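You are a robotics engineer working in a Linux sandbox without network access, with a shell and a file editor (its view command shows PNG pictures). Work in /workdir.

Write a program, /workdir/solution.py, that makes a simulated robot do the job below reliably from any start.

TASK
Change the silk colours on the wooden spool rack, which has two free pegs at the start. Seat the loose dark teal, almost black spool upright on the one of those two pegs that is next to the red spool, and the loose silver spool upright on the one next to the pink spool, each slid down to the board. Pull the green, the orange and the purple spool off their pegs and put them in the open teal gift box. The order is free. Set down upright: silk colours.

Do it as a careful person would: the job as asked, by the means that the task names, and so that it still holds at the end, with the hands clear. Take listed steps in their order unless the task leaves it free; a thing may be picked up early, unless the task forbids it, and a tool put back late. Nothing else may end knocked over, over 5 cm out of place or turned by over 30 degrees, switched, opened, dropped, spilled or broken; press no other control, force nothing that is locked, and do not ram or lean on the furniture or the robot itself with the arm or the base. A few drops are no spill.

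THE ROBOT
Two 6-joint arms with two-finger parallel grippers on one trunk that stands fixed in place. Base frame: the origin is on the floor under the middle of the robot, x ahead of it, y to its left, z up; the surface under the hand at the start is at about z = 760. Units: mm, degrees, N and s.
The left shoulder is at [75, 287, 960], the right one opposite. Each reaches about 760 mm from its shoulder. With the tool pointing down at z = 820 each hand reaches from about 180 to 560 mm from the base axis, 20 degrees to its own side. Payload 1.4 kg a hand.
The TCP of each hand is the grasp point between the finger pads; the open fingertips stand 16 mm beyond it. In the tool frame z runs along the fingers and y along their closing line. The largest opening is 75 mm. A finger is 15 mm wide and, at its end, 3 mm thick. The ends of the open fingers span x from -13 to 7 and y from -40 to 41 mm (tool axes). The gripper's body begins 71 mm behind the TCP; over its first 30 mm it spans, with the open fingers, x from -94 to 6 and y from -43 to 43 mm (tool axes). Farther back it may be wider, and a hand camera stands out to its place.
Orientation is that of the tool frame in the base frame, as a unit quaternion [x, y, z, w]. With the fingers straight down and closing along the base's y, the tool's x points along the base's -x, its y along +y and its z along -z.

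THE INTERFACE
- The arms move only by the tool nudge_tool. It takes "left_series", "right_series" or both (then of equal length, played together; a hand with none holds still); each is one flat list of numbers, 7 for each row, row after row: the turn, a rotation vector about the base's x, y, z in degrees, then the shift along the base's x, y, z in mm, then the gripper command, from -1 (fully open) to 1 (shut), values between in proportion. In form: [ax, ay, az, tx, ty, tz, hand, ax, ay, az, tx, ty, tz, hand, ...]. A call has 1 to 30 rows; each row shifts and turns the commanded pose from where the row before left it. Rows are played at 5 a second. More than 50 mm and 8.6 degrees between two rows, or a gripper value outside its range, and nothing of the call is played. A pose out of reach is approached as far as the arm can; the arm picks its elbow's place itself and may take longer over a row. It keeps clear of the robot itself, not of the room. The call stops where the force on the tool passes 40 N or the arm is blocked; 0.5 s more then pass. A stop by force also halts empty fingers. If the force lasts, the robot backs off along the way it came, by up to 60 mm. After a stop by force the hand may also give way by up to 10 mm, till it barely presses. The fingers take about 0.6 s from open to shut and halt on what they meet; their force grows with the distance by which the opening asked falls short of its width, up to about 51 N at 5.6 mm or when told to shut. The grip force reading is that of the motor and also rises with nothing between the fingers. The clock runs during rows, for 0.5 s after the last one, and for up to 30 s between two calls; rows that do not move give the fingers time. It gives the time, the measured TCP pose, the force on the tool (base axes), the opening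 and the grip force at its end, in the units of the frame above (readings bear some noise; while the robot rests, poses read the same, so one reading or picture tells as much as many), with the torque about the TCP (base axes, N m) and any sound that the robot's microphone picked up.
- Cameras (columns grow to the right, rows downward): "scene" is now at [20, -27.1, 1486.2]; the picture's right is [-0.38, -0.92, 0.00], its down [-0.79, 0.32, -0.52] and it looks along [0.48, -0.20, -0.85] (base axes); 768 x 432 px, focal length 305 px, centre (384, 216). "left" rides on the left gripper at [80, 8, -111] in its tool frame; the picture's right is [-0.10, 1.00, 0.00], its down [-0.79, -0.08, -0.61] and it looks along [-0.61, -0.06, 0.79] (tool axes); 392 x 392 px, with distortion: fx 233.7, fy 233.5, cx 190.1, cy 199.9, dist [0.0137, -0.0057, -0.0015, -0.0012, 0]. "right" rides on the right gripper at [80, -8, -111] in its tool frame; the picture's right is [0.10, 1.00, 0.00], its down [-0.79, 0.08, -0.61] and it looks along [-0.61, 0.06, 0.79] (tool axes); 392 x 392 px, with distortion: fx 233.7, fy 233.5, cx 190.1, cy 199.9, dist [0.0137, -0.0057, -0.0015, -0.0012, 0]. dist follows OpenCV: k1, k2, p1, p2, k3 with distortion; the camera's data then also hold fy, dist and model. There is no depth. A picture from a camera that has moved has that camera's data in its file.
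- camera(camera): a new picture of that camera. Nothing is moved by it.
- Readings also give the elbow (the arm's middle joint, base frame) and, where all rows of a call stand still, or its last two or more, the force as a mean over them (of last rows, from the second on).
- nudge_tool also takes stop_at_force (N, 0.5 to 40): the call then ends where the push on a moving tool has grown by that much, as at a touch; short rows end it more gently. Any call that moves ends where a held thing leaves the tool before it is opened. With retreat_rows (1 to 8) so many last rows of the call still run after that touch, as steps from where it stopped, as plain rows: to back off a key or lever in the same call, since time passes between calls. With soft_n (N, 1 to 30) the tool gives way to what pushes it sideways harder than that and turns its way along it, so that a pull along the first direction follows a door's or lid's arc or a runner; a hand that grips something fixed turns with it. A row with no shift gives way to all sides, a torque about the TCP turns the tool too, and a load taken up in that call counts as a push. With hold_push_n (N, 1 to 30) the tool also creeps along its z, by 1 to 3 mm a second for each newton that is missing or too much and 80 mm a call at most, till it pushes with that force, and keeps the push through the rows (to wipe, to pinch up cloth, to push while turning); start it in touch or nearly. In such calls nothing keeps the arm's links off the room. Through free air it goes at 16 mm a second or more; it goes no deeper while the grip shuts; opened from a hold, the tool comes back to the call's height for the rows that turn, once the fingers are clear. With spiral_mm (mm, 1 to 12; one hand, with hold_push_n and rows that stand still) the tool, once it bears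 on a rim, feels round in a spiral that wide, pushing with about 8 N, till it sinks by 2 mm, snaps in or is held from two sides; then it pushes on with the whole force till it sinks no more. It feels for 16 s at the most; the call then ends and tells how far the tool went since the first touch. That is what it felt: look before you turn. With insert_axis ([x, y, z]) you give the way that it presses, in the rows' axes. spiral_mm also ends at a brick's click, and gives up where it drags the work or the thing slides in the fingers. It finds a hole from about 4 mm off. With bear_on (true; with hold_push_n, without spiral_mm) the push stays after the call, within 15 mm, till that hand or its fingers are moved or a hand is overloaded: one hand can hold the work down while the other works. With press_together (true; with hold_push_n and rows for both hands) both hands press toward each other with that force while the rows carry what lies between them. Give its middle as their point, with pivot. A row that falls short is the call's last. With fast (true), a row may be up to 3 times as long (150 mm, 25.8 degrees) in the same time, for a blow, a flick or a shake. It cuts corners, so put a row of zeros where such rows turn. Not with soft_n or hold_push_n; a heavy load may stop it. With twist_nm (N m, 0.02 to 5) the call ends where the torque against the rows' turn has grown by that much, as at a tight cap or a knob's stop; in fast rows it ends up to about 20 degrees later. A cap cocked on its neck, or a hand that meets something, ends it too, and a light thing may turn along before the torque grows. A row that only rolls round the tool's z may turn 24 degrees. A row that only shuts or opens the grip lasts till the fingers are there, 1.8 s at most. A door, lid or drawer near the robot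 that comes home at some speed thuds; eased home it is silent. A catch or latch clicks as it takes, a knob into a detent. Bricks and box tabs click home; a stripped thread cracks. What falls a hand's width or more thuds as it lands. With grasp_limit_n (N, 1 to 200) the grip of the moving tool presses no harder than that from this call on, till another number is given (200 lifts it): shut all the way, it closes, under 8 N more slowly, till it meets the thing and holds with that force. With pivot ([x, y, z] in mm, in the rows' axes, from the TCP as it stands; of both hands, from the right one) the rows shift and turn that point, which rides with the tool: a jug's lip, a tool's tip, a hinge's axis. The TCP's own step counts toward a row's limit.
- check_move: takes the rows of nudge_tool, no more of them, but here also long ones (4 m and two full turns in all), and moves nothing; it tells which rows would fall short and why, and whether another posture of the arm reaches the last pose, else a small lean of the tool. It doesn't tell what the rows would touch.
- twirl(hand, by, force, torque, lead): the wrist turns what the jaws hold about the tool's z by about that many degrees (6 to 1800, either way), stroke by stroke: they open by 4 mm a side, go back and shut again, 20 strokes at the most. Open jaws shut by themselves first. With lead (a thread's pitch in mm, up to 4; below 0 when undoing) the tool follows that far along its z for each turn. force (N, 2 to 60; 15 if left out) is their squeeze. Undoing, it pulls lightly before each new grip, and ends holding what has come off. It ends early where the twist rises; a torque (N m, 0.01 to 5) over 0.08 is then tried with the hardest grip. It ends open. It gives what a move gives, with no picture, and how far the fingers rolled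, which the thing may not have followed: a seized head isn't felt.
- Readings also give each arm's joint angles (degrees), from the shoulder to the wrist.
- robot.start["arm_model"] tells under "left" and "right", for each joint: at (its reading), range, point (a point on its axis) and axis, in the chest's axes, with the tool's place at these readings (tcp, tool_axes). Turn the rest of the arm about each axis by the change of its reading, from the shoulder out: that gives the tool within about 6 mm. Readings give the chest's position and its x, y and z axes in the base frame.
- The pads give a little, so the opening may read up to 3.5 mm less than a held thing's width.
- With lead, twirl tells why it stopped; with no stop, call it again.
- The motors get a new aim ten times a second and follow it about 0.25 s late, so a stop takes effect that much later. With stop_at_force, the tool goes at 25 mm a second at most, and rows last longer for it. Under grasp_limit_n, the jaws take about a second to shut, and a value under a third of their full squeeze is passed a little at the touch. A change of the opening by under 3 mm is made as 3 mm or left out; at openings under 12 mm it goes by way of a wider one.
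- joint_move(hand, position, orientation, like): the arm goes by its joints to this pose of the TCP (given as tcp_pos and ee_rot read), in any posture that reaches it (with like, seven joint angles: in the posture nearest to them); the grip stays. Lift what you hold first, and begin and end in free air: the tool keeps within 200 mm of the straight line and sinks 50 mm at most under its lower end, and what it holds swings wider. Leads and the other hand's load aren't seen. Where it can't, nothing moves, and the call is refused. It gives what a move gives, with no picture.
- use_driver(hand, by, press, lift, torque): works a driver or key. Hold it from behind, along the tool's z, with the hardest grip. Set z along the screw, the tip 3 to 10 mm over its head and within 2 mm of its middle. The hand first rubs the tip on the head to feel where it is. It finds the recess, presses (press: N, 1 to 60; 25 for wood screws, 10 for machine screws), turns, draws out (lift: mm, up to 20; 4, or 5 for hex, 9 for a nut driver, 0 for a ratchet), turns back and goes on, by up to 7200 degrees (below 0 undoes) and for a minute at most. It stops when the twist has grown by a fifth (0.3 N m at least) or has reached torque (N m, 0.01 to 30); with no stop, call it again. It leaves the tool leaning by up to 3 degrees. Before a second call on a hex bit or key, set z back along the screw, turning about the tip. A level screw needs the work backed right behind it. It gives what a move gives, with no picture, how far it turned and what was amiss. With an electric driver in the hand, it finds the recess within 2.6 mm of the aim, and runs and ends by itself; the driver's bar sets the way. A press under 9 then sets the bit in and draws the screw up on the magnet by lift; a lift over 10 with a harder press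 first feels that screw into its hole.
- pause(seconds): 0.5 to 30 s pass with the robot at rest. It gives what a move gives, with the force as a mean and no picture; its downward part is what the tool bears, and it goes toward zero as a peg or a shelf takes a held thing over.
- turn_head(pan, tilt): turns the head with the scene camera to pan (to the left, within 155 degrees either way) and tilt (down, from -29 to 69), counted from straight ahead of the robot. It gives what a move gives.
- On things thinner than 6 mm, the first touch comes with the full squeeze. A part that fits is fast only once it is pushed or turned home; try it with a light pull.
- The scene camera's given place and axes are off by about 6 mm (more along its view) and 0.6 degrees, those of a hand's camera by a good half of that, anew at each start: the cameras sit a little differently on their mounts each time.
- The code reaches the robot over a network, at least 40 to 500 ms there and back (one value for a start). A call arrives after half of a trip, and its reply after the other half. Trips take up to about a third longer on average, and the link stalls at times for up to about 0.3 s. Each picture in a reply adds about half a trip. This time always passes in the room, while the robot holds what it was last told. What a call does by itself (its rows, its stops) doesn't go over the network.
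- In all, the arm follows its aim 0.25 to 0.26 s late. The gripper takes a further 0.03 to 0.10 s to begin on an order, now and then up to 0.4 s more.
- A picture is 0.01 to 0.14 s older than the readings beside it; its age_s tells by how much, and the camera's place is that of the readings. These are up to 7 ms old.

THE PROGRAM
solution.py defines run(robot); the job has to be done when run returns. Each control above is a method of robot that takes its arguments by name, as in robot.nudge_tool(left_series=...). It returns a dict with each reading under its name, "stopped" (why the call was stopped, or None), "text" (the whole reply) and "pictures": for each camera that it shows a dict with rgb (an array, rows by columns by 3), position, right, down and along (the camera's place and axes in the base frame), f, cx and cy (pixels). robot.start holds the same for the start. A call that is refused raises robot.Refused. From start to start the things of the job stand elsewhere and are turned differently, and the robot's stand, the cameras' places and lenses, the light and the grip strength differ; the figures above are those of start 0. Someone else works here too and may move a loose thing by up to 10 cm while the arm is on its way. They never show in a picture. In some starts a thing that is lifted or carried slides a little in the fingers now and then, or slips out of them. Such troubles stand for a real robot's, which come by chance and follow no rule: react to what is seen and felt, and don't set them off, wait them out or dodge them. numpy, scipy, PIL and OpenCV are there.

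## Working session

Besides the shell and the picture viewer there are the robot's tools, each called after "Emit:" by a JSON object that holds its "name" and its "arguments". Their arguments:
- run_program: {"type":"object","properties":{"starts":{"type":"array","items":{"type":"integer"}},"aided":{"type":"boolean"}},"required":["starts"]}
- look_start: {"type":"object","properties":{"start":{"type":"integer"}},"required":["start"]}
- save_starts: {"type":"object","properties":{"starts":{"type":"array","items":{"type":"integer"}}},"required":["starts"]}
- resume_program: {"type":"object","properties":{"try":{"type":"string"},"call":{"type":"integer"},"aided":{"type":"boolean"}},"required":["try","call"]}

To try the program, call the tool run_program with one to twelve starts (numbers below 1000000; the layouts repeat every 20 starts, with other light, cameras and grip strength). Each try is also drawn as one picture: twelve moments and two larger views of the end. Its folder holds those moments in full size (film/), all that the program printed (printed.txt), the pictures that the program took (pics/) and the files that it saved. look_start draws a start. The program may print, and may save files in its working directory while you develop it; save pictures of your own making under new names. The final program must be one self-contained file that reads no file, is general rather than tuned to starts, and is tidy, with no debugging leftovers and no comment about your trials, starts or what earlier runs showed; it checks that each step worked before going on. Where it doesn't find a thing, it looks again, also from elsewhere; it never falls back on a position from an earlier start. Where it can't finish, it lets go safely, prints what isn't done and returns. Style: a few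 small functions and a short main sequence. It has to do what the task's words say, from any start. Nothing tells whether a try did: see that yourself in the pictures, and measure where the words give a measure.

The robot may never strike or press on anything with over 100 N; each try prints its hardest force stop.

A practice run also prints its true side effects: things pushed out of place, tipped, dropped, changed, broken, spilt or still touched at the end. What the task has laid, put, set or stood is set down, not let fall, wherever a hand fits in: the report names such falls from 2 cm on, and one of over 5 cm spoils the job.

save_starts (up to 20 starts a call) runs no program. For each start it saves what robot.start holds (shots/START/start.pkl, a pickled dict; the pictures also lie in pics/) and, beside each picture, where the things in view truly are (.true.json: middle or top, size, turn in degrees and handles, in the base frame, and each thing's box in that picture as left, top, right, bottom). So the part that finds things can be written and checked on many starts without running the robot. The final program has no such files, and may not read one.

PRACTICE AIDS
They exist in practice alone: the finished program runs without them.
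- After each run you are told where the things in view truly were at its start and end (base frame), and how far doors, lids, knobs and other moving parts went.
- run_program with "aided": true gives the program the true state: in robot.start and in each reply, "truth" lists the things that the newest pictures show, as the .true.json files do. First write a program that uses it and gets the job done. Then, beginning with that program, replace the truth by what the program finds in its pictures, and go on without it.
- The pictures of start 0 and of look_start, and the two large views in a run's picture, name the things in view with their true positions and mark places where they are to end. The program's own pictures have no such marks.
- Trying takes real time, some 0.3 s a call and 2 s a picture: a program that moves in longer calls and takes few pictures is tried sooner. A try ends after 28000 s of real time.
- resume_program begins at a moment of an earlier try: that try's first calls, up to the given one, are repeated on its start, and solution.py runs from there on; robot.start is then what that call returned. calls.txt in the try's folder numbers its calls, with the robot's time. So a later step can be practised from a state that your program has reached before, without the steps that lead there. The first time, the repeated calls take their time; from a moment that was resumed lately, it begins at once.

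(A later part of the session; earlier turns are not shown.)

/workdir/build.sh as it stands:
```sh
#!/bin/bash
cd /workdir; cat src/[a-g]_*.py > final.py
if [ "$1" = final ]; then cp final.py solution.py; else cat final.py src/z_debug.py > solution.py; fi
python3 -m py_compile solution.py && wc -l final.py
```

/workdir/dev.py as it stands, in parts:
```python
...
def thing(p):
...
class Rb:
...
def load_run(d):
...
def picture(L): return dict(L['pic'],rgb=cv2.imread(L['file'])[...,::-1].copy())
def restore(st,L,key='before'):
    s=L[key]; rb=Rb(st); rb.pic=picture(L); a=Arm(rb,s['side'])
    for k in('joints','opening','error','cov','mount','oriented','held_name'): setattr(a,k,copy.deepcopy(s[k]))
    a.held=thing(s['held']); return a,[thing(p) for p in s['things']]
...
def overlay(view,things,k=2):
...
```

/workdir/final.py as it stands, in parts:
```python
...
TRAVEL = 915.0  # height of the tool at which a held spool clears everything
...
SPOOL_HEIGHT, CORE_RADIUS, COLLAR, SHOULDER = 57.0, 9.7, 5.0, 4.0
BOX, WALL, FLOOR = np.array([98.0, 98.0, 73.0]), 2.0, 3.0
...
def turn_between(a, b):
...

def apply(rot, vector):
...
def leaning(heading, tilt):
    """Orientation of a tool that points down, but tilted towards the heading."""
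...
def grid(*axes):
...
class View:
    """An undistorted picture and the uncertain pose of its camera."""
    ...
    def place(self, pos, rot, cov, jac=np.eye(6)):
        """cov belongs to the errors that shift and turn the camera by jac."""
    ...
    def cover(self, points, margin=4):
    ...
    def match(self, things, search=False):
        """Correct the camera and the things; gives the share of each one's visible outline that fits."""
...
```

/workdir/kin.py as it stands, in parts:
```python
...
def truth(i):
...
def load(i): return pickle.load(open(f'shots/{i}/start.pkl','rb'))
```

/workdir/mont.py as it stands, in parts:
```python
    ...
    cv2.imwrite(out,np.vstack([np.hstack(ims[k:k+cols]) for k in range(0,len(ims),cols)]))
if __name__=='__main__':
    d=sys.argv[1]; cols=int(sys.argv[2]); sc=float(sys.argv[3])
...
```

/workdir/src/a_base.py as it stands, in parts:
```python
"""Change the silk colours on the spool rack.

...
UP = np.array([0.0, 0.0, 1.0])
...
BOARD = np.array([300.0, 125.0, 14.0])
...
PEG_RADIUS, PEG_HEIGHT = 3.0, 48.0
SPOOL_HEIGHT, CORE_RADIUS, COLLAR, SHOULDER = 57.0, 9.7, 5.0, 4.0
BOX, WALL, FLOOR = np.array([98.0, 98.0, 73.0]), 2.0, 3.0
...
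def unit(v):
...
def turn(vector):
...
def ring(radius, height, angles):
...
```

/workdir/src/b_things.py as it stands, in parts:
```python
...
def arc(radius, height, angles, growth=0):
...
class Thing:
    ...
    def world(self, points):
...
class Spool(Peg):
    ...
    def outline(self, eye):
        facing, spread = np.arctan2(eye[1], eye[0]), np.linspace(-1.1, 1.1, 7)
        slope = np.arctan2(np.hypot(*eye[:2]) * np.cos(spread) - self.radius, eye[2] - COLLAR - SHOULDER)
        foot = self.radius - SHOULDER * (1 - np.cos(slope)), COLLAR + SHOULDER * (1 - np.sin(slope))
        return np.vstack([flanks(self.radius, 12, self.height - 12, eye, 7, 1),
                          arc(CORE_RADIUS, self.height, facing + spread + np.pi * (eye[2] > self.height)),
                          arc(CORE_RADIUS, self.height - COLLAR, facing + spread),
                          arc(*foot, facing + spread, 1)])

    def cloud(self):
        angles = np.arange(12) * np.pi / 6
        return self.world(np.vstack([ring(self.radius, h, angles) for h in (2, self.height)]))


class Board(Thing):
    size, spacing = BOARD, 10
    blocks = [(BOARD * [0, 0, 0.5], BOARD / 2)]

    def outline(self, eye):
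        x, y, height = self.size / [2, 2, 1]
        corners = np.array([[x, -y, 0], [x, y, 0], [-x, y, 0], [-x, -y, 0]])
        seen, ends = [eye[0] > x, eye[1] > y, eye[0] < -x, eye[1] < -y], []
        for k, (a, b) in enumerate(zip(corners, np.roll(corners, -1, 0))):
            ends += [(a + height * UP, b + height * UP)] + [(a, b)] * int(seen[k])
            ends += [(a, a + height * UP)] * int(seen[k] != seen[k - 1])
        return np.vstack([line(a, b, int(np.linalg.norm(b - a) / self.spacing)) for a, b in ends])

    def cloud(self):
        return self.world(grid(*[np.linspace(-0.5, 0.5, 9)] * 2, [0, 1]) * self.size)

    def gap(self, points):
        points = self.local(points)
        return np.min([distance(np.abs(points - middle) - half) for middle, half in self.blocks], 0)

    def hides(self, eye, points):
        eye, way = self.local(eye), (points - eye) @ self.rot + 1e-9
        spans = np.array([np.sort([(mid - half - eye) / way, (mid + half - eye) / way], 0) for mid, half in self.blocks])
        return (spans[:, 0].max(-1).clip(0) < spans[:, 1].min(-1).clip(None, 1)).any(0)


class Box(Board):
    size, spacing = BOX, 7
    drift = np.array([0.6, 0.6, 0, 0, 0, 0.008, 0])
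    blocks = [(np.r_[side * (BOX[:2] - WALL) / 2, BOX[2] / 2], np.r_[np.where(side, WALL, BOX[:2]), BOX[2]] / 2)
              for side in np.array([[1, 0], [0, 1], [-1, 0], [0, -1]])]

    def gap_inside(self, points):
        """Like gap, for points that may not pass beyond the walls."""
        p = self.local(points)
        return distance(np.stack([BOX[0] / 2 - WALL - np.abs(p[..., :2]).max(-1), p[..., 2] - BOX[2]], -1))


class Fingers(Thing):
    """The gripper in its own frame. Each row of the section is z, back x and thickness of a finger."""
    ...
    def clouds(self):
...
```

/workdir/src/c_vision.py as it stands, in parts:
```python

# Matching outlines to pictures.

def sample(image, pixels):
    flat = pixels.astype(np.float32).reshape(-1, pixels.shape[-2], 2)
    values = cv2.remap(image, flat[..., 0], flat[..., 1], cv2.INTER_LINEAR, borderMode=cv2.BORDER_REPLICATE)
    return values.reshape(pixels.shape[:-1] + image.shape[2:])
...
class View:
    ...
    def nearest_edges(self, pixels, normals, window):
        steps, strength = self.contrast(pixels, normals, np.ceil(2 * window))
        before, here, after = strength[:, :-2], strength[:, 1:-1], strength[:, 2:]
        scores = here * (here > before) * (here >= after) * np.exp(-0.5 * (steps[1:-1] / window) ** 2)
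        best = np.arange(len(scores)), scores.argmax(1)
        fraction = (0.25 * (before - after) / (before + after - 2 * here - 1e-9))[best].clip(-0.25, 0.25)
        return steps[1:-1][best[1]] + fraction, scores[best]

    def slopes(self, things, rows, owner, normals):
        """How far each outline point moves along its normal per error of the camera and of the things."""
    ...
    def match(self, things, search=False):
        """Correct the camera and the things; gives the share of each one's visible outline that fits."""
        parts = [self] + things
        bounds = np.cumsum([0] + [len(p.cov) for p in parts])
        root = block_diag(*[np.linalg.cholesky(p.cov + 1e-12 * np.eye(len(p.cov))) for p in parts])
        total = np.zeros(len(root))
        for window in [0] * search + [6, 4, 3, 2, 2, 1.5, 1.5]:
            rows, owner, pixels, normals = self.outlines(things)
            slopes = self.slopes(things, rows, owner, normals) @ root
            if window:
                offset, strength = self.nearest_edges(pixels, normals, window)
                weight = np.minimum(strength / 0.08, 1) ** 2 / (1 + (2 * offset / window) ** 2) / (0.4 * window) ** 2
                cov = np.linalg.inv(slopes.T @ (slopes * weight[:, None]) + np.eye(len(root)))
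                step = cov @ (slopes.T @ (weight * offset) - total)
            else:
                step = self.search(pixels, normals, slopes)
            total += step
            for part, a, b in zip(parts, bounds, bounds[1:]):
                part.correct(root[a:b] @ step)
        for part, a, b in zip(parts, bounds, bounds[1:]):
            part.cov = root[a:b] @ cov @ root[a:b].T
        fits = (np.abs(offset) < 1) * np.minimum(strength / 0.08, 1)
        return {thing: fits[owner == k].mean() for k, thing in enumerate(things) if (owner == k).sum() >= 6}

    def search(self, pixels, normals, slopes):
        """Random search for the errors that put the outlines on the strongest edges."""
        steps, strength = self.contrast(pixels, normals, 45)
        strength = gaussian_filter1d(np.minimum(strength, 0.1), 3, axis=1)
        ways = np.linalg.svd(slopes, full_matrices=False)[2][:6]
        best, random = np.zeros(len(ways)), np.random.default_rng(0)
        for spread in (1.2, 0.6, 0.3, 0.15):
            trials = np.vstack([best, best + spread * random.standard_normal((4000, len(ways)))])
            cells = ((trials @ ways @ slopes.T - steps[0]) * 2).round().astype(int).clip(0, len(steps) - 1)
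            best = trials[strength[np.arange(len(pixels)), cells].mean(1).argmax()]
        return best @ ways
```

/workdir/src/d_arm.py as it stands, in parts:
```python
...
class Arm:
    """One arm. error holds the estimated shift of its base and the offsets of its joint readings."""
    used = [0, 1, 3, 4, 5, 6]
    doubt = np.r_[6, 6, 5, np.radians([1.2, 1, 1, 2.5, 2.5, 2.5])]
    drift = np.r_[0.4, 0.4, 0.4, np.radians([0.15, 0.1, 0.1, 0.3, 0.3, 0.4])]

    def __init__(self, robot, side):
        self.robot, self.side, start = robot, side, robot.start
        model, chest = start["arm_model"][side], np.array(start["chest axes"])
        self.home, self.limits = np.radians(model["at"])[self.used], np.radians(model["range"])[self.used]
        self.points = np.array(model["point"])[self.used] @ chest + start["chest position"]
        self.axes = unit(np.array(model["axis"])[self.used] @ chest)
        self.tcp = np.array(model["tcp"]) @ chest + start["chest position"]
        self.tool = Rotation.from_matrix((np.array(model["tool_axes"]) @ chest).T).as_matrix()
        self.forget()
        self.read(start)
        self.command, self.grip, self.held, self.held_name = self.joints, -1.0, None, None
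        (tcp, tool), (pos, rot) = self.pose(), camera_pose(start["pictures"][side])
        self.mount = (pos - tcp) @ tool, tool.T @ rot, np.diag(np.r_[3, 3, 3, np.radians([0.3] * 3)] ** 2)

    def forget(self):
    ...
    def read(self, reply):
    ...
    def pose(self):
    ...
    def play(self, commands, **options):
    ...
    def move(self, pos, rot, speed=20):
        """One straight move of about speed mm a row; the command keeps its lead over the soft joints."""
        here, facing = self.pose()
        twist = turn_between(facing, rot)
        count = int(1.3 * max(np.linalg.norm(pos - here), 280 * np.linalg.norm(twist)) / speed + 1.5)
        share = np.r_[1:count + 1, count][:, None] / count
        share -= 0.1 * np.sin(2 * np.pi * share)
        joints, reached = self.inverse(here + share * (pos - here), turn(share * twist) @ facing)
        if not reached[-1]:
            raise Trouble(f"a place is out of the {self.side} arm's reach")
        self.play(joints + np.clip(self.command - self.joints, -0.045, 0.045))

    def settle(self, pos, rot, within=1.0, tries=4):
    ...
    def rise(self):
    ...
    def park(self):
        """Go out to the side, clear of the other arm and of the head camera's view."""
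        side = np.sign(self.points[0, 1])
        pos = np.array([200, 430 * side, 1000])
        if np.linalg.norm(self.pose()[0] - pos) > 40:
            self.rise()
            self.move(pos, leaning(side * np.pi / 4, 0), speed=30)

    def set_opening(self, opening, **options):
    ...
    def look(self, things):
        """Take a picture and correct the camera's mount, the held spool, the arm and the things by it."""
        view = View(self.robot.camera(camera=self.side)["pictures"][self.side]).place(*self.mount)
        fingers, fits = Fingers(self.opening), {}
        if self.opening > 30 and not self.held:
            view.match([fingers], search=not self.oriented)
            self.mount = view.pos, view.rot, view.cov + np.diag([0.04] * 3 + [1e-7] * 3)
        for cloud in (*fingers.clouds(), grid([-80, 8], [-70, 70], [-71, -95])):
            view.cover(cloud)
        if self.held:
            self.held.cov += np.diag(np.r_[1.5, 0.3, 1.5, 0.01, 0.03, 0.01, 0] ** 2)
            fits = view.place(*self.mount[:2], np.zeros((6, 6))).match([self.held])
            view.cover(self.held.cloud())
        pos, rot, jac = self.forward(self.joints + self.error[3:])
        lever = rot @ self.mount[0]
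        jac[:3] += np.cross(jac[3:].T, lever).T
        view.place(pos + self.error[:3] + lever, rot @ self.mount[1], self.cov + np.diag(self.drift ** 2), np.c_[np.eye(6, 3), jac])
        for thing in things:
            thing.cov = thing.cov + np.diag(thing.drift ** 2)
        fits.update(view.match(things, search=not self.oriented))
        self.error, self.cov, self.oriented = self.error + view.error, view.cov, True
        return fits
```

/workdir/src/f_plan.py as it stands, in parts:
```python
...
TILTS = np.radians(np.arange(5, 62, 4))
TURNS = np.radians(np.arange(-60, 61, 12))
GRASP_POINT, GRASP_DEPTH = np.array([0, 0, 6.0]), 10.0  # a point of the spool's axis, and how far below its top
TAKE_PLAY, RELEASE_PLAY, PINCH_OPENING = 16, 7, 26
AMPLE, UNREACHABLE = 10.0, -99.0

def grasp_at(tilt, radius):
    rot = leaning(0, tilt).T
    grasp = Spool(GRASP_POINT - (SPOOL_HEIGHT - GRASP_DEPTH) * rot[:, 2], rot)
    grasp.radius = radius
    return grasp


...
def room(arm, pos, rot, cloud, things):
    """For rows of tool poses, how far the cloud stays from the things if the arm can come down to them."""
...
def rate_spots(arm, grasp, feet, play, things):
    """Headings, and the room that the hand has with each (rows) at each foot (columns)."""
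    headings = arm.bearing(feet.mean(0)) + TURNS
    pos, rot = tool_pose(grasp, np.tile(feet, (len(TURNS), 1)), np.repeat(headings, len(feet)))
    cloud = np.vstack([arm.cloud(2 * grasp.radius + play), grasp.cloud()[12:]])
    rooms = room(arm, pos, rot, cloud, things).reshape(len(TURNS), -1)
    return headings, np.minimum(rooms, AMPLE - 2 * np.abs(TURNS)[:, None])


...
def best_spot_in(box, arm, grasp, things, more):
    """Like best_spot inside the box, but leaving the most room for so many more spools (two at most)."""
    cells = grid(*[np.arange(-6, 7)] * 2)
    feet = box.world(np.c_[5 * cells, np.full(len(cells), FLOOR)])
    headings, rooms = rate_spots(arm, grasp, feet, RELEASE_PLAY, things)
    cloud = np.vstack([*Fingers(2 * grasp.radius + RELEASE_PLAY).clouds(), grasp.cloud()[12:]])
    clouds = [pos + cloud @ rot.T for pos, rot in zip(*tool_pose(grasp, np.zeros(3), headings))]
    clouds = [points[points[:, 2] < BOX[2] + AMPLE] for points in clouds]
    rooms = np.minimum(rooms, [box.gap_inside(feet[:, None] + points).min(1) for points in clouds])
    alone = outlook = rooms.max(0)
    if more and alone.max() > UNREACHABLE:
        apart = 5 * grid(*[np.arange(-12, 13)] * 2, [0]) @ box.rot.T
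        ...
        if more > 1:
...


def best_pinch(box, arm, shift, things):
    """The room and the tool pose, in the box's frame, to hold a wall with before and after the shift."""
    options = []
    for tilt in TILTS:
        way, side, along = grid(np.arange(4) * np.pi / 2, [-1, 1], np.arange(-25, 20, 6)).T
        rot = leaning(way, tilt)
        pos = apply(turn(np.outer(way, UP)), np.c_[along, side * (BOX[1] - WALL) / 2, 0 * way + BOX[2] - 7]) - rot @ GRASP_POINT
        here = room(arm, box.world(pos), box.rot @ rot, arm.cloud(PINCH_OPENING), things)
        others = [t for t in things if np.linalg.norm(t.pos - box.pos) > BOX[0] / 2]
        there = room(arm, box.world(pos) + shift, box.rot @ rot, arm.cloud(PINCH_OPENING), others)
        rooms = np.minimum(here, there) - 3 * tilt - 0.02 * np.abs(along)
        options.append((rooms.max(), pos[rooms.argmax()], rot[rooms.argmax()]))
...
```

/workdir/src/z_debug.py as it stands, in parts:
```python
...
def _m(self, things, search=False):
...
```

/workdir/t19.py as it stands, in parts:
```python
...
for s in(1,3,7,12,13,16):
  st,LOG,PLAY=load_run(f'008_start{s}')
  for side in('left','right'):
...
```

```bash
cd /workdir && cp -r src src_v1 && python3 - <<'E'
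import re
def sub(f,a,b):
    s=open(f).read(); assert s.count(a)==1,(f,a,s.count(a)); open(f,'w').write(s.replace(a,b))
sub('src/a_base.py',"SPOOL_HEIGHT, CORE_RADIUS, COLLAR, SHOULDER = 57.0, 9.7, 5.0, 4.0","SPOOL_HEIGHT, CORE_RADIUS, COLLAR, SHOULDER = 57.0, 10.1, 5.0, 4.0")
sub('src/b_things.py',"""eye[2] - COLLAR - SHOULDER)
        foot = self.radius - SHOULDER * (1 - np.cos(slope)), COLLAR + SHOULDER * (1 - np.sin(slope))""","""eye[2] - COLLAR - SHOULDER)
        foot = self.radius - SHOULDER * (1 - np.cos(slope)), COLLAR - 1 + SHOULDER * (1 - np.sin(slope))""")
sub('src/b_things.py',"arc(CORE_RADIUS, self.height, facing","arc(CORE_RADIUS - 0.6, self.height, facing")
sub('src/b_things.py',"""    size, spacing = BOARD, 10
""","""    size, spacing, bevel, clearance = BOARD, 10, 0.7, 1.7
""")
sub('src/b_things.py',"""    size, spacing = BOX, 7
""","""    size, spacing, bevel, clearance = BOX, 7, 0.6, 0
""")
sub('src/b_things.py',"""            ends += [(a + height * UP, b + height * UP)] + [(a, b)] * int(seen[k])
""","""            top = height * UP - self.bevel * unit(a + b) * (not seen[k])
            ends += [(a + top, b + top)] + [(a + self.clearance * UP, b + self.clearance * UP)] * int(seen[k])
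""")
sub('src/c_vision.py',"""        return steps[1:-1][best[1]] + fraction, scores[best]
""","""        offset = steps[1:-1][best[1]] + fraction
        ahead, behind = (sample(self.rgb, pixels + (offset[:, None] + k) * normals).mean(1) + 10 for k in (2, -2))
        return offset + BLOOM * np.tanh(3 * np.log(ahead / behind)), scores[best]
""")
sub('src/c_vision.py',"""# Matching outlines to pictures.
""","""# Matching outlines to pictures.

BLOOM = 0.35  # pixels by which an edge shows shifted towards its darker side

""")
s=open('src/c_vision.py').read()
i=s.index("    def search(self, pixels")
s=s[:i]+'''    def search(self, pixels, normals, slopes):
        """Coarse to fine search, among many guesses, for the errors that put the outlines on the strongest edges."""
        colour = np.log(cv2.GaussianBlur(self.rgb, (0, 0), 1) + 20)
        down, right = np.gradient(colour - 0.6 * colour.mean(2, keepdims=True), axis=(0, 1))
        edges = [np.linalg.norm(x * right + y * down, axis=2).clip(0, 0.1)
                 for x, y, _ in np.float32(ring(1, 0, np.arange(8) * np.pi / 8))]
        sector = np.round(np.arctan2(normals[:, 1], normals[:, 0]) * 8 / np.pi).astype(int) % 8
        ways = np.linalg.svd(np.vstack(slopes), full_matrices=False)[2][:6]
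        moves, random = np.float32([ways @ s.T for s in slopes]), np.random.default_rng(0)
        guesses, corner = np.zeros((60, 6)), np.array(self.covered.shape[::-1]) - 1
        for spread, blur, count in ((1.1, 3, 250), (0.35, 2, 60), (0.15, 1.2, 40), (0.06, 0.7, 30)):
            maps = np.array([cv2.GaussianBlur(e, (0, 0), blur) - cv2.GaussianBlur(e, (0, 0), 9) for e in edges])
            trials = np.float32(guesses[:, None] + spread * random.standard_normal((len(guesses), count, 6)))
            trials[:, 0] = guesses
            x, y = ((trials @ moves[k] + np.float32(pixels[:, k] + 0.5)).clip(0, corner[k]).astype(int) for k in (0, 1))
            scores = maps[sector, y, x].mean(2)
            guesses = trials[np.arange(len(trials)), scores.argmax(1)]
        return guesses[scores.max(1).argmax()] @ ways
'''
s=s.replace("""                step = self.search(pixels, normals, slopes)
""","""                step = self.search(pixels, normals, [self.slopes(things, rows, owner, 0 * normals + way) @ root
                                                     for way in np.eye(2)])
""")
open('src/c_vision.py','w').write(s)
sub('src/d_arm.py',"""        if self.held:
            self.held.cov += np.diag(np.r_[1.5, 0.3, 1.5, 0.01, 0.03, 0.01, 0] ** 2)
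""","""        if self.held:
            slide = np.r_[3 * self.held.rot[:, 2], np.zeros(4)]
            self.held.cov = np.outer(slide, slide) + np.diag([0, 0, 0, 0, 0, 0, 0.2]) ** 2
""")
E
./build.sh; cat > t20.py <<'E'
# replay of the estimator over recorded looks
exec(open('dev.py').read())
import sys
def replay(name,s,verbose=False):
    st,LOG,_=load_run(name); th=kin.truth(s%20); rk=[t for t in th if t['name']=='spool rack'][0]
    rb=Rb(st); arms={k:Arm(rb,k) for k in('left','right')}; mine={}; prev={}; out=[]; fitsall=[]
    for L in LOG:
        B=L['before']; a=arms[B['side']]; rb.pic=picture(L); a.joints,a.opening=B['joints'],B['opening']
        if not B['oriented']: a.forget()
        W=[]
        for k,p in enumerate(B['things']):
            key=(p[1],k if p[0]=='Peg' else 0)
            if key not in prev or not np.allclose(prev[key][2]['pos'],p[2]['pos']): mine[key]=thing(p)
            W.append(mine[key])
        if B['held'] and not a.held:
            sp=mine[(B['held_name'][:3],0)]; old=thing(B['held']); po=thing(prev[(B['held_name'][:3],0)])
            # tool pose at the grasp: the joints of the closing play
            P=[p for p in _ if p[0]<L['n'] and p[1]==a.side and np.allclose(p[4][-1],p[2])][-1]; j=a.joints; a.joints=P[5]; pos,rot=a.pose(); a.joints=j
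            hd=unit(np.cross(rot[:,1],UP)); a.held=Spool((sp.pos-pos)@rot*[1,0,1],rot.T@turn(np.arctan2(hd[1],hd[0])*UP)); a.held.radius=sp.radius; g0=copy.deepcopy(a.held); errs=[]; out.append((a.side[0],B['held_name'],round(sp.radius,1),errs))
        if not B['held']: a.held=None
        try: f=a.look(W)
        except Trouble: f={}
        fitsall.append((L['n'],B['oriented'],{getattr(t,'name','HELD'):v for t,v in f.items()}))
        for k,p in enumerate(L['after']['things']): prev[(p[1],k if p[0]=='Peg' else 0)]=p
        if a.held and L['truth']:
            b=W[0]; r=[x for x in L['truth'] if x['name']=='spool rack']; rk=r[0] if r else rk
            Rz=b.rot@turn(np.radians(rk['yaw'])*UP).T
            if Rz[0,0]<0: Rz=Rz@turn(np.pi*UP)
            T=lambda p:b.pos+Rz@(np.array(p)-np.r_[rk['centre'][:2],760]); pos,rot=a.pose(); c=lambda h:pos+rot@h.world(28.5*UP)
            x=min([x for x in L['truth'] if 'silk' in x['name']],key=lambda x:np.linalg.norm(T(x['centre'])-c(g0)))
            hd=unit(np.cross(rot[:,1],UP)); F=np.array([hd,np.cross(UP,hd),UP])
            errs.append(np.r_[F@(c(a.held)-T(x['centre'])),(F@(c(a.held)-c(g0)))[2],f.get(a.held,0)])
    for sd,n,r,e in out:
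        e=np.array(e); print(s,sd,n,r,'err',np.median(e[:,:3],0),'+-',e[:,:3].std(0),'slide',e[:,3].round(1),'minfit',e[:,4].min().round(2))
    print('  first looks',[(n,round(float(np.median(list(f.values()) or [0])),2)) for n,o,f in fitsall if not o],'min median later',min(round(float(np.median(list(f.values()) or [0])),2) for n,o,f in fitsall if o))
    return fitsall
if __name__=='__main__':
    for s in sys.argv[1:]: replay(f'008_start{s}',int(s))
E
export OMP_NUM_THREADS=1 OPENBLAS_NUM_THREADS=1; time (python3 t20.py 1 3 7 > /tmp/a.txt 2>&1 &  python3 t20.py 12 13 16 > /tmp/b.txt 2>&1; wait); cat /tmp/a.txt /tmp/b.txt
```

```text
940 final.py
1 r teal 13.1 err [ 0.78 -0.36  0.64] +- [0.34 0.16 0.33] slide [0.6 0.5 0.5 0.6 0.6] minfit 0.81
1 r silver 13.4 err [ 2.18 -0.13 -1.71] +- [0.36 0.13 0.15] slide [-1.3 -1.3 -1.3 -1.3 -1.3 -1.3 -1.3] minfit 0.82
  first looks [(6, 0.94)] min median later 0.81
3 l teal 12.1 err [-1.62  0.07  0.5 ] +- [1.12 0.58 0.38] slide [-2.9 -2.9 -3.  -3.  -4.5 -4.7 -4.7 -4.7 -4.7 -4.5 -4.5 -4.5 -4.5 -5. ] minfit 0.5
3 r silver 13.4 err [-1.71  0.23  1.49] +- [0.16 0.19 0.14] slide [0.4 0.5 0.5 0.8] minfit 0.85
  first looks [(7, 1.0), (110, 0.93), (151, 0.96)] min median later 0.88
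7 r teal 12.7 err [-0.72 -0.15  0.05] +- [0.45 0.23 0.26] slide [0.4 0.3 0.4 0.3 0.3] minfit 0.89
7 r silver 13.3 err [-1.56  0.03  0.99] +- [0.41 0.31 1.79] slide [ 0.3  0.3  0.7 -0.9 -3.6 -3.7 -3.6 -3.3] minfit 0.39
7 r green 13.2 err [-1.62  0.29  0.  ] +- [0.18 0.34 0.21] slide [0.3 0.3 0.3] minfit 1.0
  first looks [(6, 0.94), (174, 0.96)] min median later 0.66
12 r teal 12.7 err [ 0.53 -0.56 -0.15] +- [0.29 0.37 0.24] slide [0.3 0.3 0.2 0.2 0.3] minfit 0.7
12 r silver 13.3 err [-0.21 -0.32  0.3 ] +- [0.19 0.31 0.19] slide [ 0.1 -0.   0.5  0.1  0.1  0.1] minfit 0.77
  first looks [(6, 0.93)] min median later 0.87
13 r teal 12.5 err [-2.46  0.06  0.56] +- [0.48 0.3  0.15] slide [-0.2 -0.2 -0.2 -0.2 -0.2] minfit 0.92
13 r silver 13.5 err [-0.15  0.09  0.26] +- [0.32 0.27 0.07] slide [-0.1 -0.1] minfit 0.92
  first looks [(6, 0.9), (16, 0.87), (26, 0.89)] min median later 0.41
16 r teal 12.7 err [ 0.21 -0.3   0.34] +- [0.31 0.19 0.29] slide [0.1 0.1 0.1 0.2 0.2] minfit 0.85
16 r silver 13.4 err [ 0.99 -0.04 -0.14] +- [0.4  0.3  0.43] slide [-0.  -0.1  0.  -0.   0.2  0.3 -0.1] minfit 0.8
16 l green 13.3 err [0.79 1.83 0.31] +- [0.57 1.   0.46] slide [-0.3 -0.3 -0.4 -0.3 -0.3 -0.4] minfit 0.45
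  first looks [(6, 0.96), (165, 0.97)] min median later 0.57
real	0m18.351s
user	0m33.038s
sys	0m1.745s
```

```bash
cd /workdir && cat > t21.py <<'E'
exec(open('t20.py').read().replace("if __name__","if 0 and __name__"))
R=[]; _look=Arm.look
def look(a,W):
    p0,r0=a.pose(); o=a.oriented; tr=np.degrees(np.abs(a.joints-getattr(a,'last',a.joints))).max(); a.last=a.joints
    f=_look(a,W); p1,r1=a.pose()
    if o: R.append((tr,np.linalg.norm(p1-p0),np.degrees(np.linalg.norm(turn_between(r0,r1))),np.median(list(f.values()))))
    return f
Arm.look=look
import io,contextlib
for s in(1,3,7,12,13,16):
    with contextlib.redirect_stdout(io.StringIO()): F=replay(f'008_start{s}',s)
    for n,o,f in F:
        if np.median(list(f.values()) or [0])<.8: print(s,n,o,{k:round(float(v),1) for k,v in f.items()})
R=np.array(R)
for lo,hi in((0,3),(3,10),(10,20),(20,40),(40,200)):
    m=(R[:,0]>=lo)&(R[:,0]<hi); print(lo,hi,m.sum(),np.median(R[m,1:3],0),np.percentile(R[m,1:3],90,axis=0),R[m,1:3].max(0))
E
OMP_NUM_THREADS=1 python3 t21.py
```

```text
7 177 True {'Box': 0.7}
13 9 True {'Boa': 0.3, 'Box': 0.8, 'Peg': 1.0, 'red': 1.0, 'tea': 0.7}
13 19 True {'Boa': 0.4, 'Box': 0.8, 'Peg': 0.1, 'red': 0.9, 'tea': 0.4}
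16 230 True {'HELD': 0.5, 'Box': 0.9}
16 233 True {'HELD': 0.4, 'Box': 0.7}
16 243 True {'Box': 0.9, 'gre': 0.5}
0 3 31 [0.91 0.16] [1.65 0.34] [2.08 0.48]
3 10 74 [0.96 0.17] [1.75 0.27] [2.57 0.87]
10 20 28 [1.47 0.21] [3.12 0.54] [4.01 0.78]
20 40 19 [2.4  0.39] [5.08 0.75] [5.54 1.25]
40 200 10 [3.62 0.47] [4.54 0.74] [4.65 0.8 ]
```

```bash
cd /workdir && cat > t22.py <<'E'
exec(open('t20.py').read().replace("if __name__","if 0 and __name__"))
import io,contextlib
ims=[]; _m=View.match; last={}
def m(v,W,search=False):
    r=_m(v,W,search); last['v']=v; return r
View.match=m; _look=Arm.look
def look(a,W):
    f=_look(a,W); ims.append(overlay(last['v'],W)); print(len(ims),np.r_[a.error[:3],np.degrees(a.error[3:])],{getattr(t,'name','H'):round(float(v),1) for t,v in f.items()}) if len(ims)<5 else 0; return f
Arm.look=look
replay(sys.argv[1],int(sys.argv[2]))
cv2.imwrite('v/a.png',np.hstack([ims[int(k)] for k in sys.argv[3:]]))
E
OMP_NUM_THREADS=1 python3 t22.py 008_start13 13 0 1
```

```text
1 [15.21  2.5   2.18 -0.28  1.59 -0.15  3.01 -0.21 -3.71] {'Boa': 0.9, 'Box': 1.0, 'Peg': 0.7, '0': 0.8, '1': 0.6, '2': 0.9, 'pur': 1.0, 'ora': 0.9, 'gre': 1.0, '6': 0.9, 'pin': 0.9, '9': 1.0, 'red': 1.0, 'tea': 0.9, 'sil': 0.8}
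2 [14.51  9.48  1.26 -1.1   1.24  0.03  3.76 -0.08 -5.25] {'Boa': 0.3, 'Box': 0.8, 'Peg': 1.0, 'red': 1.0, 'tea': 0.7}
3 [15.94  3.41  2.49 -0.2   1.66 -0.19  3.15 -0.04 -3.68] {'Boa': 0.8, 'Box': 0.9, 'Peg': 0.8, '0': 0.9, '1': 0.7, '2': 0.9, 'pur': 1.0, 'ora': 0.9, 'gre': 1.0, '6': 0.8, 'pin': 0.8, '9': 1.0, 'tea': 0.9, 'sil': 0.8}
4 [19.92  7.01 -0.96 -0.61  0.5   0.3   4.31 -0.34 -4.04] {'Boa': 0.4, 'Box': 0.8, 'Peg': 0.1, 'red': 0.9, 'tea': 0.4}
13 r teal 12.5 err [-2.46  0.06  0.56] +- [0.48 0.3  0.15] slide [-0.2 -0.2 -0.2 -0.2 -0.2] minfit 0.92
13 r silver 13.5 err [-0.15  0.09  0.26] +- [0.32 0.27 0.07] slide [-0.1 -0.1] minfit 0.92
  first looks [(6, 0.9), (16, 0.87), (26, 0.89)] min median later 0.41
```

View /workdir/v/a.png

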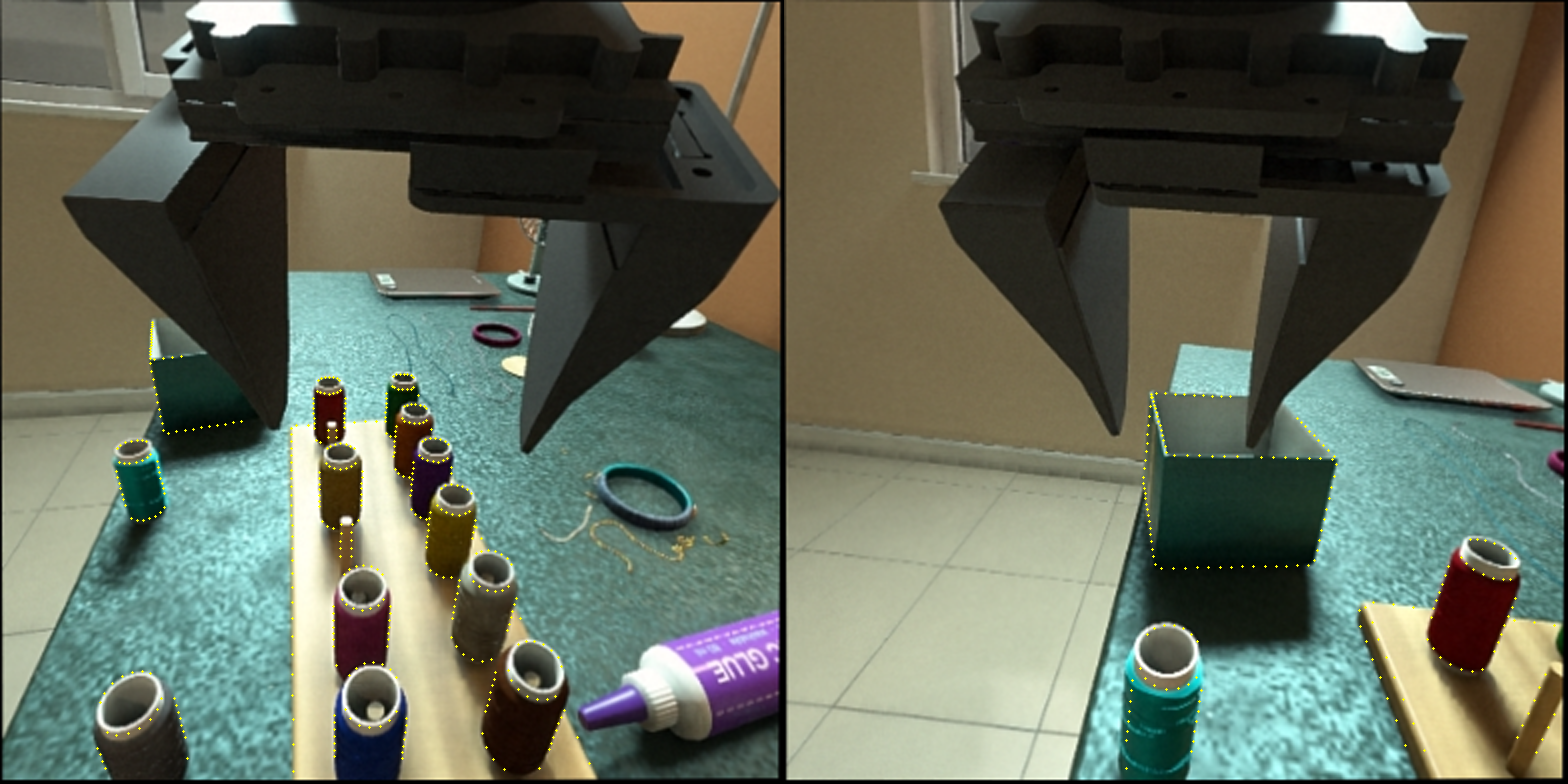

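```bash
cd /workdir && sed -n '/^\[16[0-9]\]/,$p' runs/008_start7/out.txt | cut -c1-230; echo; tail -12 runs/008_start12/out.txt | cut -c1-230
```

```text
[161]   look r [ 486.3 -153.   851.3] d [-0.  -0.5 -0.2] HELD8 Boa8 Box9 pur9 ora8 gre9 pin8 held [ 9.7  0.4 54.6] 22.7 op 25.5
[164]   opening 33.2 -> 33.6 force 0.1 [ 487.  -152.9  827.3]
[170]   look r [ 487.9 -152.4  915.3] d [-0.7  0.5 -0.3] Boa8 Box9 pur9 ora8 gre9 pin9 tea9 red9 sil9 
[170] SLIDE [-40  10   0]
[174]   look l [446.2 -76.7 960.4] d [-6.  -5.3  6.2] Boa6 pur8 ora8 gre8 pin7 tea9 red9 sil8 
[175]   opening 26 -> 26.1 force 0.0 [446.6 -77.4 960.6]
[177]   look l [688.7 145.  915.2] d [-2.8  3.7 -1.4] Box7 
[177] TROUBLE a place is out of the left arm's reach
[178]   opening 36 -> 36.0 force 0.1 [687.9 145.4 912.7]
[179]   opening 36 -> 36.5 force 0.0 [ 200.1 -428.8 1004.5]
[182] SURVEY board [ 536.6 -154.   760. ] box [680.7  97.8 760. ] {'purple': [576.0, -159.0], 'orange': [607.0, -126.0], 'green': [644.0, -90.0], 'silver': [501.0, -147.0], 'teal': [568.0, -78.0]} 12 {'red': 11, 'pink': 7, 'green'
[182] TAKE right green 61 -28 [644.5 -90.2 774. ] t 302.4
[183]   opening 41.8 -> 41.5 force 0.0 [ 199.9 -429.3 1004.8]
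[186]   look r [639.4 -88.2 916.3] d [ 0.6  0.6 -1.9] gre7 
[194]   look r [640.5 -87.  870.5] d [ 0.9  1.1 -0.9] ora8 gre8 tea4 red3 
[202]   look r [640.4 -85.9 850.7] d [ 0.4  1.5 -0.1] pur9 gre9 tea8 red8 
[206]   look r [638.5 -88.7 824.2] d [ 0.8 -0.5  0.2] pur6 gre9 tea9 red9 
[207]   opening 0 -> 27.0 force 22.1 [639.1 -88.4 821.7]
[215] PUT Board [ 352.9 -183.   760. ] [-150.  110.    0.] 31 t 369.7
[218]   look r [ 345.7 -185.4  916.2] d [-2.1  0.2  0.7] HELD9 Boa5 Box7 Peg4 pur3 ora4 pin5 sil5 tea3 held [39.1 -0.1 27.5] 60.5 op 26.7
[221]   look r [ 348.1 -187.   912.7] d [-0.3 -1.6 -2.4] HELD9 Boa9 Box7 Peg6 pur6 ora7 pin7 sil8 tea8 held [38.9 -0.1 27.7] 60.1 op 26.7
[229]   look r [ 350.3 -185.2  845.3] d [ 0.8 -0.4 -0.8] HELD9 Boa1 Box9 pin8 sil7 held [38.9 -0.1 27.8] 59.9 op 26.7
[229] TROUBLE the board is not where it was
[233] SURVEY board [ 536.6 -154.   760. ] box [680.8  97.5 760. ] {'purple': [576.0, -159.0], 'orange': [608.0, -125.0], 'silver': [500.0, -148.0], 'teal': [568.0, -78.0]} 11 {'red': 11, 'pink': 7, 'green': 5, 'orange': 4, 'purple
[233] END clock 401.5 cpu 35.457221828

[143] SLIDE [-90  80   0]
[143] TROUBLE the box cannot be held
[144]   opening 75.0 -> 75.0 force 0.0 [199.3 429.5 999.4]
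[145]   opening 36 -> 35.9 force 0.1 [ 526.4 -115.   914.3]
[148] SURVEY board [ 567.6 -119.2  760. ] box [739.   30.2 760. ] {'purple': [607.0, -124.0], 'orange': [637.0, -91.0], 'green': [675.0, -56.0], 'silver': [530.0, -113.0], 'teal': [597.0, -46.0]} 12 {'red': 11, 'pink': 7, 'green':
[148] TROUBLE there is no way to bring the green spool to its place
[149]   opening 75.0 -> 75.0 force 0.1 [199.3 429.5 999.4]
[150]   opening 36 -> 35.9 force 0.1 [ 201.1 -430.7 1005.7]
[152] SURVEY board [ 567.6 -119.2  760. ] box [739.   30.2 760. ] {'purple': [607.0, -124.0], 'orange': [637.0, -91.0], 'green': [675.0, -56.0], 'silver': [530.0, -113.0], 'teal': [597.0, -46.0]} 12 {'red': 11, 'pink': 7, 'green':
[152] TROUBLE there is no way to bring the green spool to its place
[154] SURVEY board [ 567.6 -119.2  760. ] box [739.   30.1 760. ] {'purple': [607.0, -124.0], 'orange': [637.0, -91.0], 'green': [675.0, -56.0], 'silver': [530.0, -113.0], 'teal': [597.0, -46.0]} 12 {'red': 11, 'pink': 7, 'green':
[154] END clock 214.3 cpu 31.70871192
```

View /workdir/runs/008_start12/pics/005_scene.png

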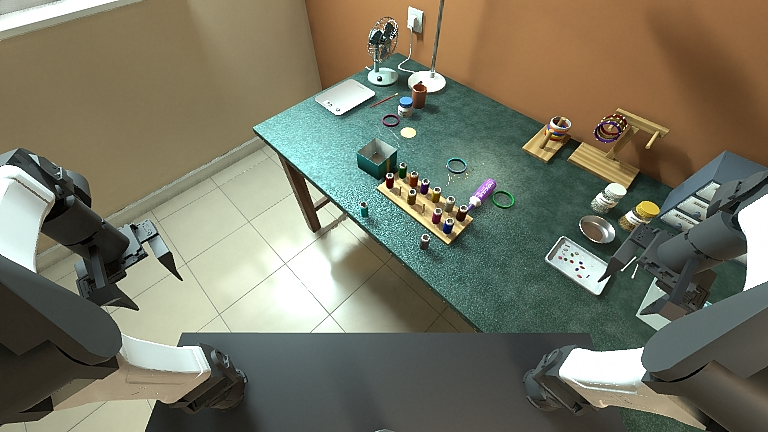

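```bash
cd /workdir && python3 - <<'E'
def sub(f,a,b):
    s=open(f).read(); assert s.count(a)==1,(f,a,s.count(a)); open(f,'w').write(s.replace(a,b))
f='src/d_arm.py'
sub(f,"""    doubt = np.r_[6, 6, 5, np.radians([1.2, 1, 1, 2.5, 2.5, 2.5])]
    drift = np.r_[0.4, 0.4, 0.4, np.radians([0.15, 0.1, 0.1, 0.3, 0.3, 0.4])]
""","""    doubt = np.r_[9, 9, 5, np.radians([1.2, 1, 1, 2.5, 2.5, 2.5])]
    drift = np.r_[0.4, 0.4, 0.4, np.radians([0.15, 0.1, 0.1, 0.3, 0.3, 0.4])]
    slack = np.radians([0.12, 0.75, 0.3, 0.2, 0.15, 0.15])  # lead that a joint needs to overcome its friction
""")
sub(f,"""        self.command, self.grip, self.held, self.held_name = self.joints, -1.0, None, None
""","""        self.command = self.last_look = self.joints
        self.grip, self.held, self.held_name = -1.0, None, None
""")
sub(f,"""        self.play(joints + np.clip(self.command - self.joints, -0.045, 0.045))
""","""        leads = [np.clip(self.command - self.joints, -0.04, 0.04)]
        for step in np.diff(joints, axis=0, prepend=[self.joints]):
            leads.append(np.clip(leads[-1] + 4 * step, np.minimum(leads[-1], -self.slack), np.maximum(leads[-1], self.slack)))
        self.play(joints + leads[1:])
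""")
sub(f,'''the command keeps its lead over the soft joints."""''','''the command leads each joint the way it turns."""''')
sub(f,"""        if self.held:
            slide = np.r_[3 * self.held.rot[:, 2], np.zeros(4)]
            self.held.cov = np.outer(slide, slide) + np.diag([0, 0, 0, 0, 0, 0, 0.2]) ** 2
            fits = view.place(*self.mount[:2], np.zeros((6, 6))).match([self.held])
            view.cover(self.held.cloud())
""","""        if self.held and self.pose()[0][2] > TRAVEL - 45:
            slide = np.r_[3 * self.held.rot[:, 2], np.zeros(4)]
            self.held.cov = np.outer(slide, slide)
            fits = view.place(*self.mount[:2], np.zeros((6, 6))).match([self.held], search=True)
        if self.held:
            view.cover(self.held.cloud())
        travel, self.last_look = np.degrees(np.abs(self.joints - self.last_look).max()), self.joints
        drift = self.drift * min(1 + travel / 15, 4)
""")
sub(f,"self.cov + np.diag(self.drift ** 2), np.c_","self.cov + np.diag(drift ** 2), np.c_")
sub(f,"fits.update(view.match(things, search=not self.oriented))","fits.update(view.match(things, search=travel > 10 or not self.oriented))")
sub(f,"""        pos = np.array([200, 430 * side, 1000])
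        if np.linalg.norm(self.pose()[0] - pos) > 40:
            self.rise()
            self.move(pos, leaning(side * np.pi / 4, 0), speed=30)
""","""        pos = np.array([200, 430 * side, 1000])
        if np.linalg.norm(self.pose()[0] - pos) > 40:
            self.rise()
            self.move(pos, leaning(side * np.pi / 4, 0), speed=30)
""")
f='src/f_plan.py'
sub(f,"""GRASP_POINT, GRASP_DEPTH = np.array([0, 0, 6.0]), 10.0  # a point of the spool's axis, and how far below its top
""","""GRASP_POINT = np.array([0, 0, 6.0])
""")
sub(f,'''def grasp_at(tilt, radius):
    rot = leaning(0, tilt).T
    grasp = Spool(GRASP_POINT - (SPOOL_HEIGHT - GRASP_DEPTH) * rot[:, 2], rot)
''','''def grasp_at(tilt, depth, radius):
    """The grasp with the tool tilted from the spool's axis, at a depth below its top."""
    rot = leaning(0, tilt).T
    grasp = Spool(GRASP_POINT - (SPOOL_HEIGHT - depth) * rot[:, 2], rot)
''')
sub(f,"""    cloud = np.vstack([*Fingers(2 * grasp.radius + RELEASE_PLAY).clouds(), grasp.cloud()[12:]])
""","""    cloud = np.vstack([*Fingers(2 * grasp.radius + RELEASE_PLAY).clouds(), grasp.cloud(2.5)[12:]])
""")
sub(f,"""    cloud = np.vstack([arm.cloud(2 * grasp.radius + play), grasp.cloud()[12:]])
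""","""    cloud = np.vstack([arm.cloud(2 * grasp.radius + play), grasp.cloud(2.5)[12:]])
""")
s=open(f).read(); i=s.index("def best_pinch")
s=s[:i]+'''def best_pinch(box, arm, shift, things):
    """The room and the tool pose, in the box's frame, to hold a wall with before and after the shift."""
    way, side, along, tilt = grid(np.arange(4) * np.pi / 2, [-1, 1], np.arange(-36, 10, 4), np.radians(np.arange(9, 70, 4))).T
    rot = np.array([leaning(*angles) for angles in zip(way, tilt)])
    pos = apply(turn(np.outer(way, UP)), np.c_[along, side * (BOX[1] - WALL) / 2, 0 * way + BOX[2] - 3]) - rot @ GRASP_POINT
    others = [t for t in things if np.linalg.norm(t.pos - box.pos) > BOX[0] / 2]
    rooms = np.min([room(arm, box.world(pos) + moved, box.rot @ rot, arm.cloud(PINCH_OPENING), near)
                    for moved, near in ((0, things), (shift, others), (-12 * box.rot @ rot[:, :, 2, None] * 0, others))[:2]], 0)
    best = (np.minimum(rooms, 5) - 2 * tilt - 0.02 * np.abs(along)).argmax()
    return rooms[best], pos[best], rot[best]
'''
s=s.replace("""    rooms = np.min([room(arm, box.world(pos) + moved, box.rot @ rot, arm.cloud(PINCH_OPENING), near)
                    for moved, near in ((0, things), (shift, others), (-12 * box.rot @ rot[:, :, 2, None] * 0, others))[:2]], 0)
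""","""    rooms = np.minimum(room(arm, box.world(pos), box.rot @ rot, arm.cloud(PINCH_OPENING), things),
                       room(arm, box.world(pos) + shift, box.rot @ rot, arm.cloud(PINCH_OPENING), others))
""")
open(f,'w').write(s)
sub('src/b_things.py',"""    def cloud(self):
        angles = np.arange(12) * np.pi / 6
        return self.world(np.vstack([ring(self.radius, h, angles) for h in (2, self.height)]))""","""    def cloud(self, margin=0):
        angles = np.arange(12) * np.pi / 6
        return self.world(np.vstack([ring(self.radius + margin, h, angles) for h in (2, self.height)]))""")
E
cat > t23.py <<'E'
exec(open('dev.py').read())
st=kin.load(0); a=Arm(Rb(st),'left')
for yaw in(0,22,45):
  for d in(480,540,580,610,630,645,660):
    box=Box(np.r_[a.points[0,:2],760]+ring(d,0,-.3)[0],turn((np.radians(yaw)-.3)*UP)); o=[]
    for t in TILTS[1::2] if d<560 else TILTS[-8:]: o.append((round(float(best_spot_in(box,a,grasp_at(t,10,13.5),[box],2)[0]),1),round(np.degrees(t))))
    print(yaw,d,max(o),[x[1] for x in o if x[0]>max(o)[0]-1],flush=True)
E
./build.sh; time OMP_NUM_THREADS=1 python3 t23.py
```

```text
946 final.py
0 480 (5.6, 33) [33]
0 540 (3.9, 41) [25, 33, 41, 49, 57]
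0 580 (3.5, 41) [33, 37, 41, 45, 49, 53, 57, 61]
0 610 (3.0, 61) [37, 41, 45, 49, 53, 57, 61]
0 630 (3.0, 61) [41, 45, 49, 53, 57, 61]
0 645 (3.0, 61) [45, 49, 53, 57, 61]
0 660 (3.0, 61) [49, 53, 57, 61]
22 480 (6.2, 33) [17, 25, 33, 41]
22 540 (5.7, 41) [33, 41]
22 580 (3.0, 61) [33, 37, 41, 45, 49, 53, 57, 61]
22 610 (3.0, 61) [37, 41, 45, 49, 53, 57, 61]
22 630 (3.0, 61) [41, 45, 49, 53, 57, 61]
22 645 (3.0, 61) [49, 53, 57, 61]
22 660 (3.0, 61) [53, 57, 61]
45 480 (6.4, 25) [17, 25, 33]
45 540 (6.0, 33) [33, 41]
45 580 (3.4, 41) [33, 37, 41, 45, 49, 53, 57, 61]
45 610 (3.0, 61) [37, 41, 45, 49, 53, 57, 61]
45 630 (3.0, 61) [45, 49, 53, 57, 61]
45 645 (3.0, 61) [49, 53, 57, 61]
45 660 (3.0, 57) [53, 57, 61]
real	1m13.055s
user	1m11.096s
sys	0m1.792s
```

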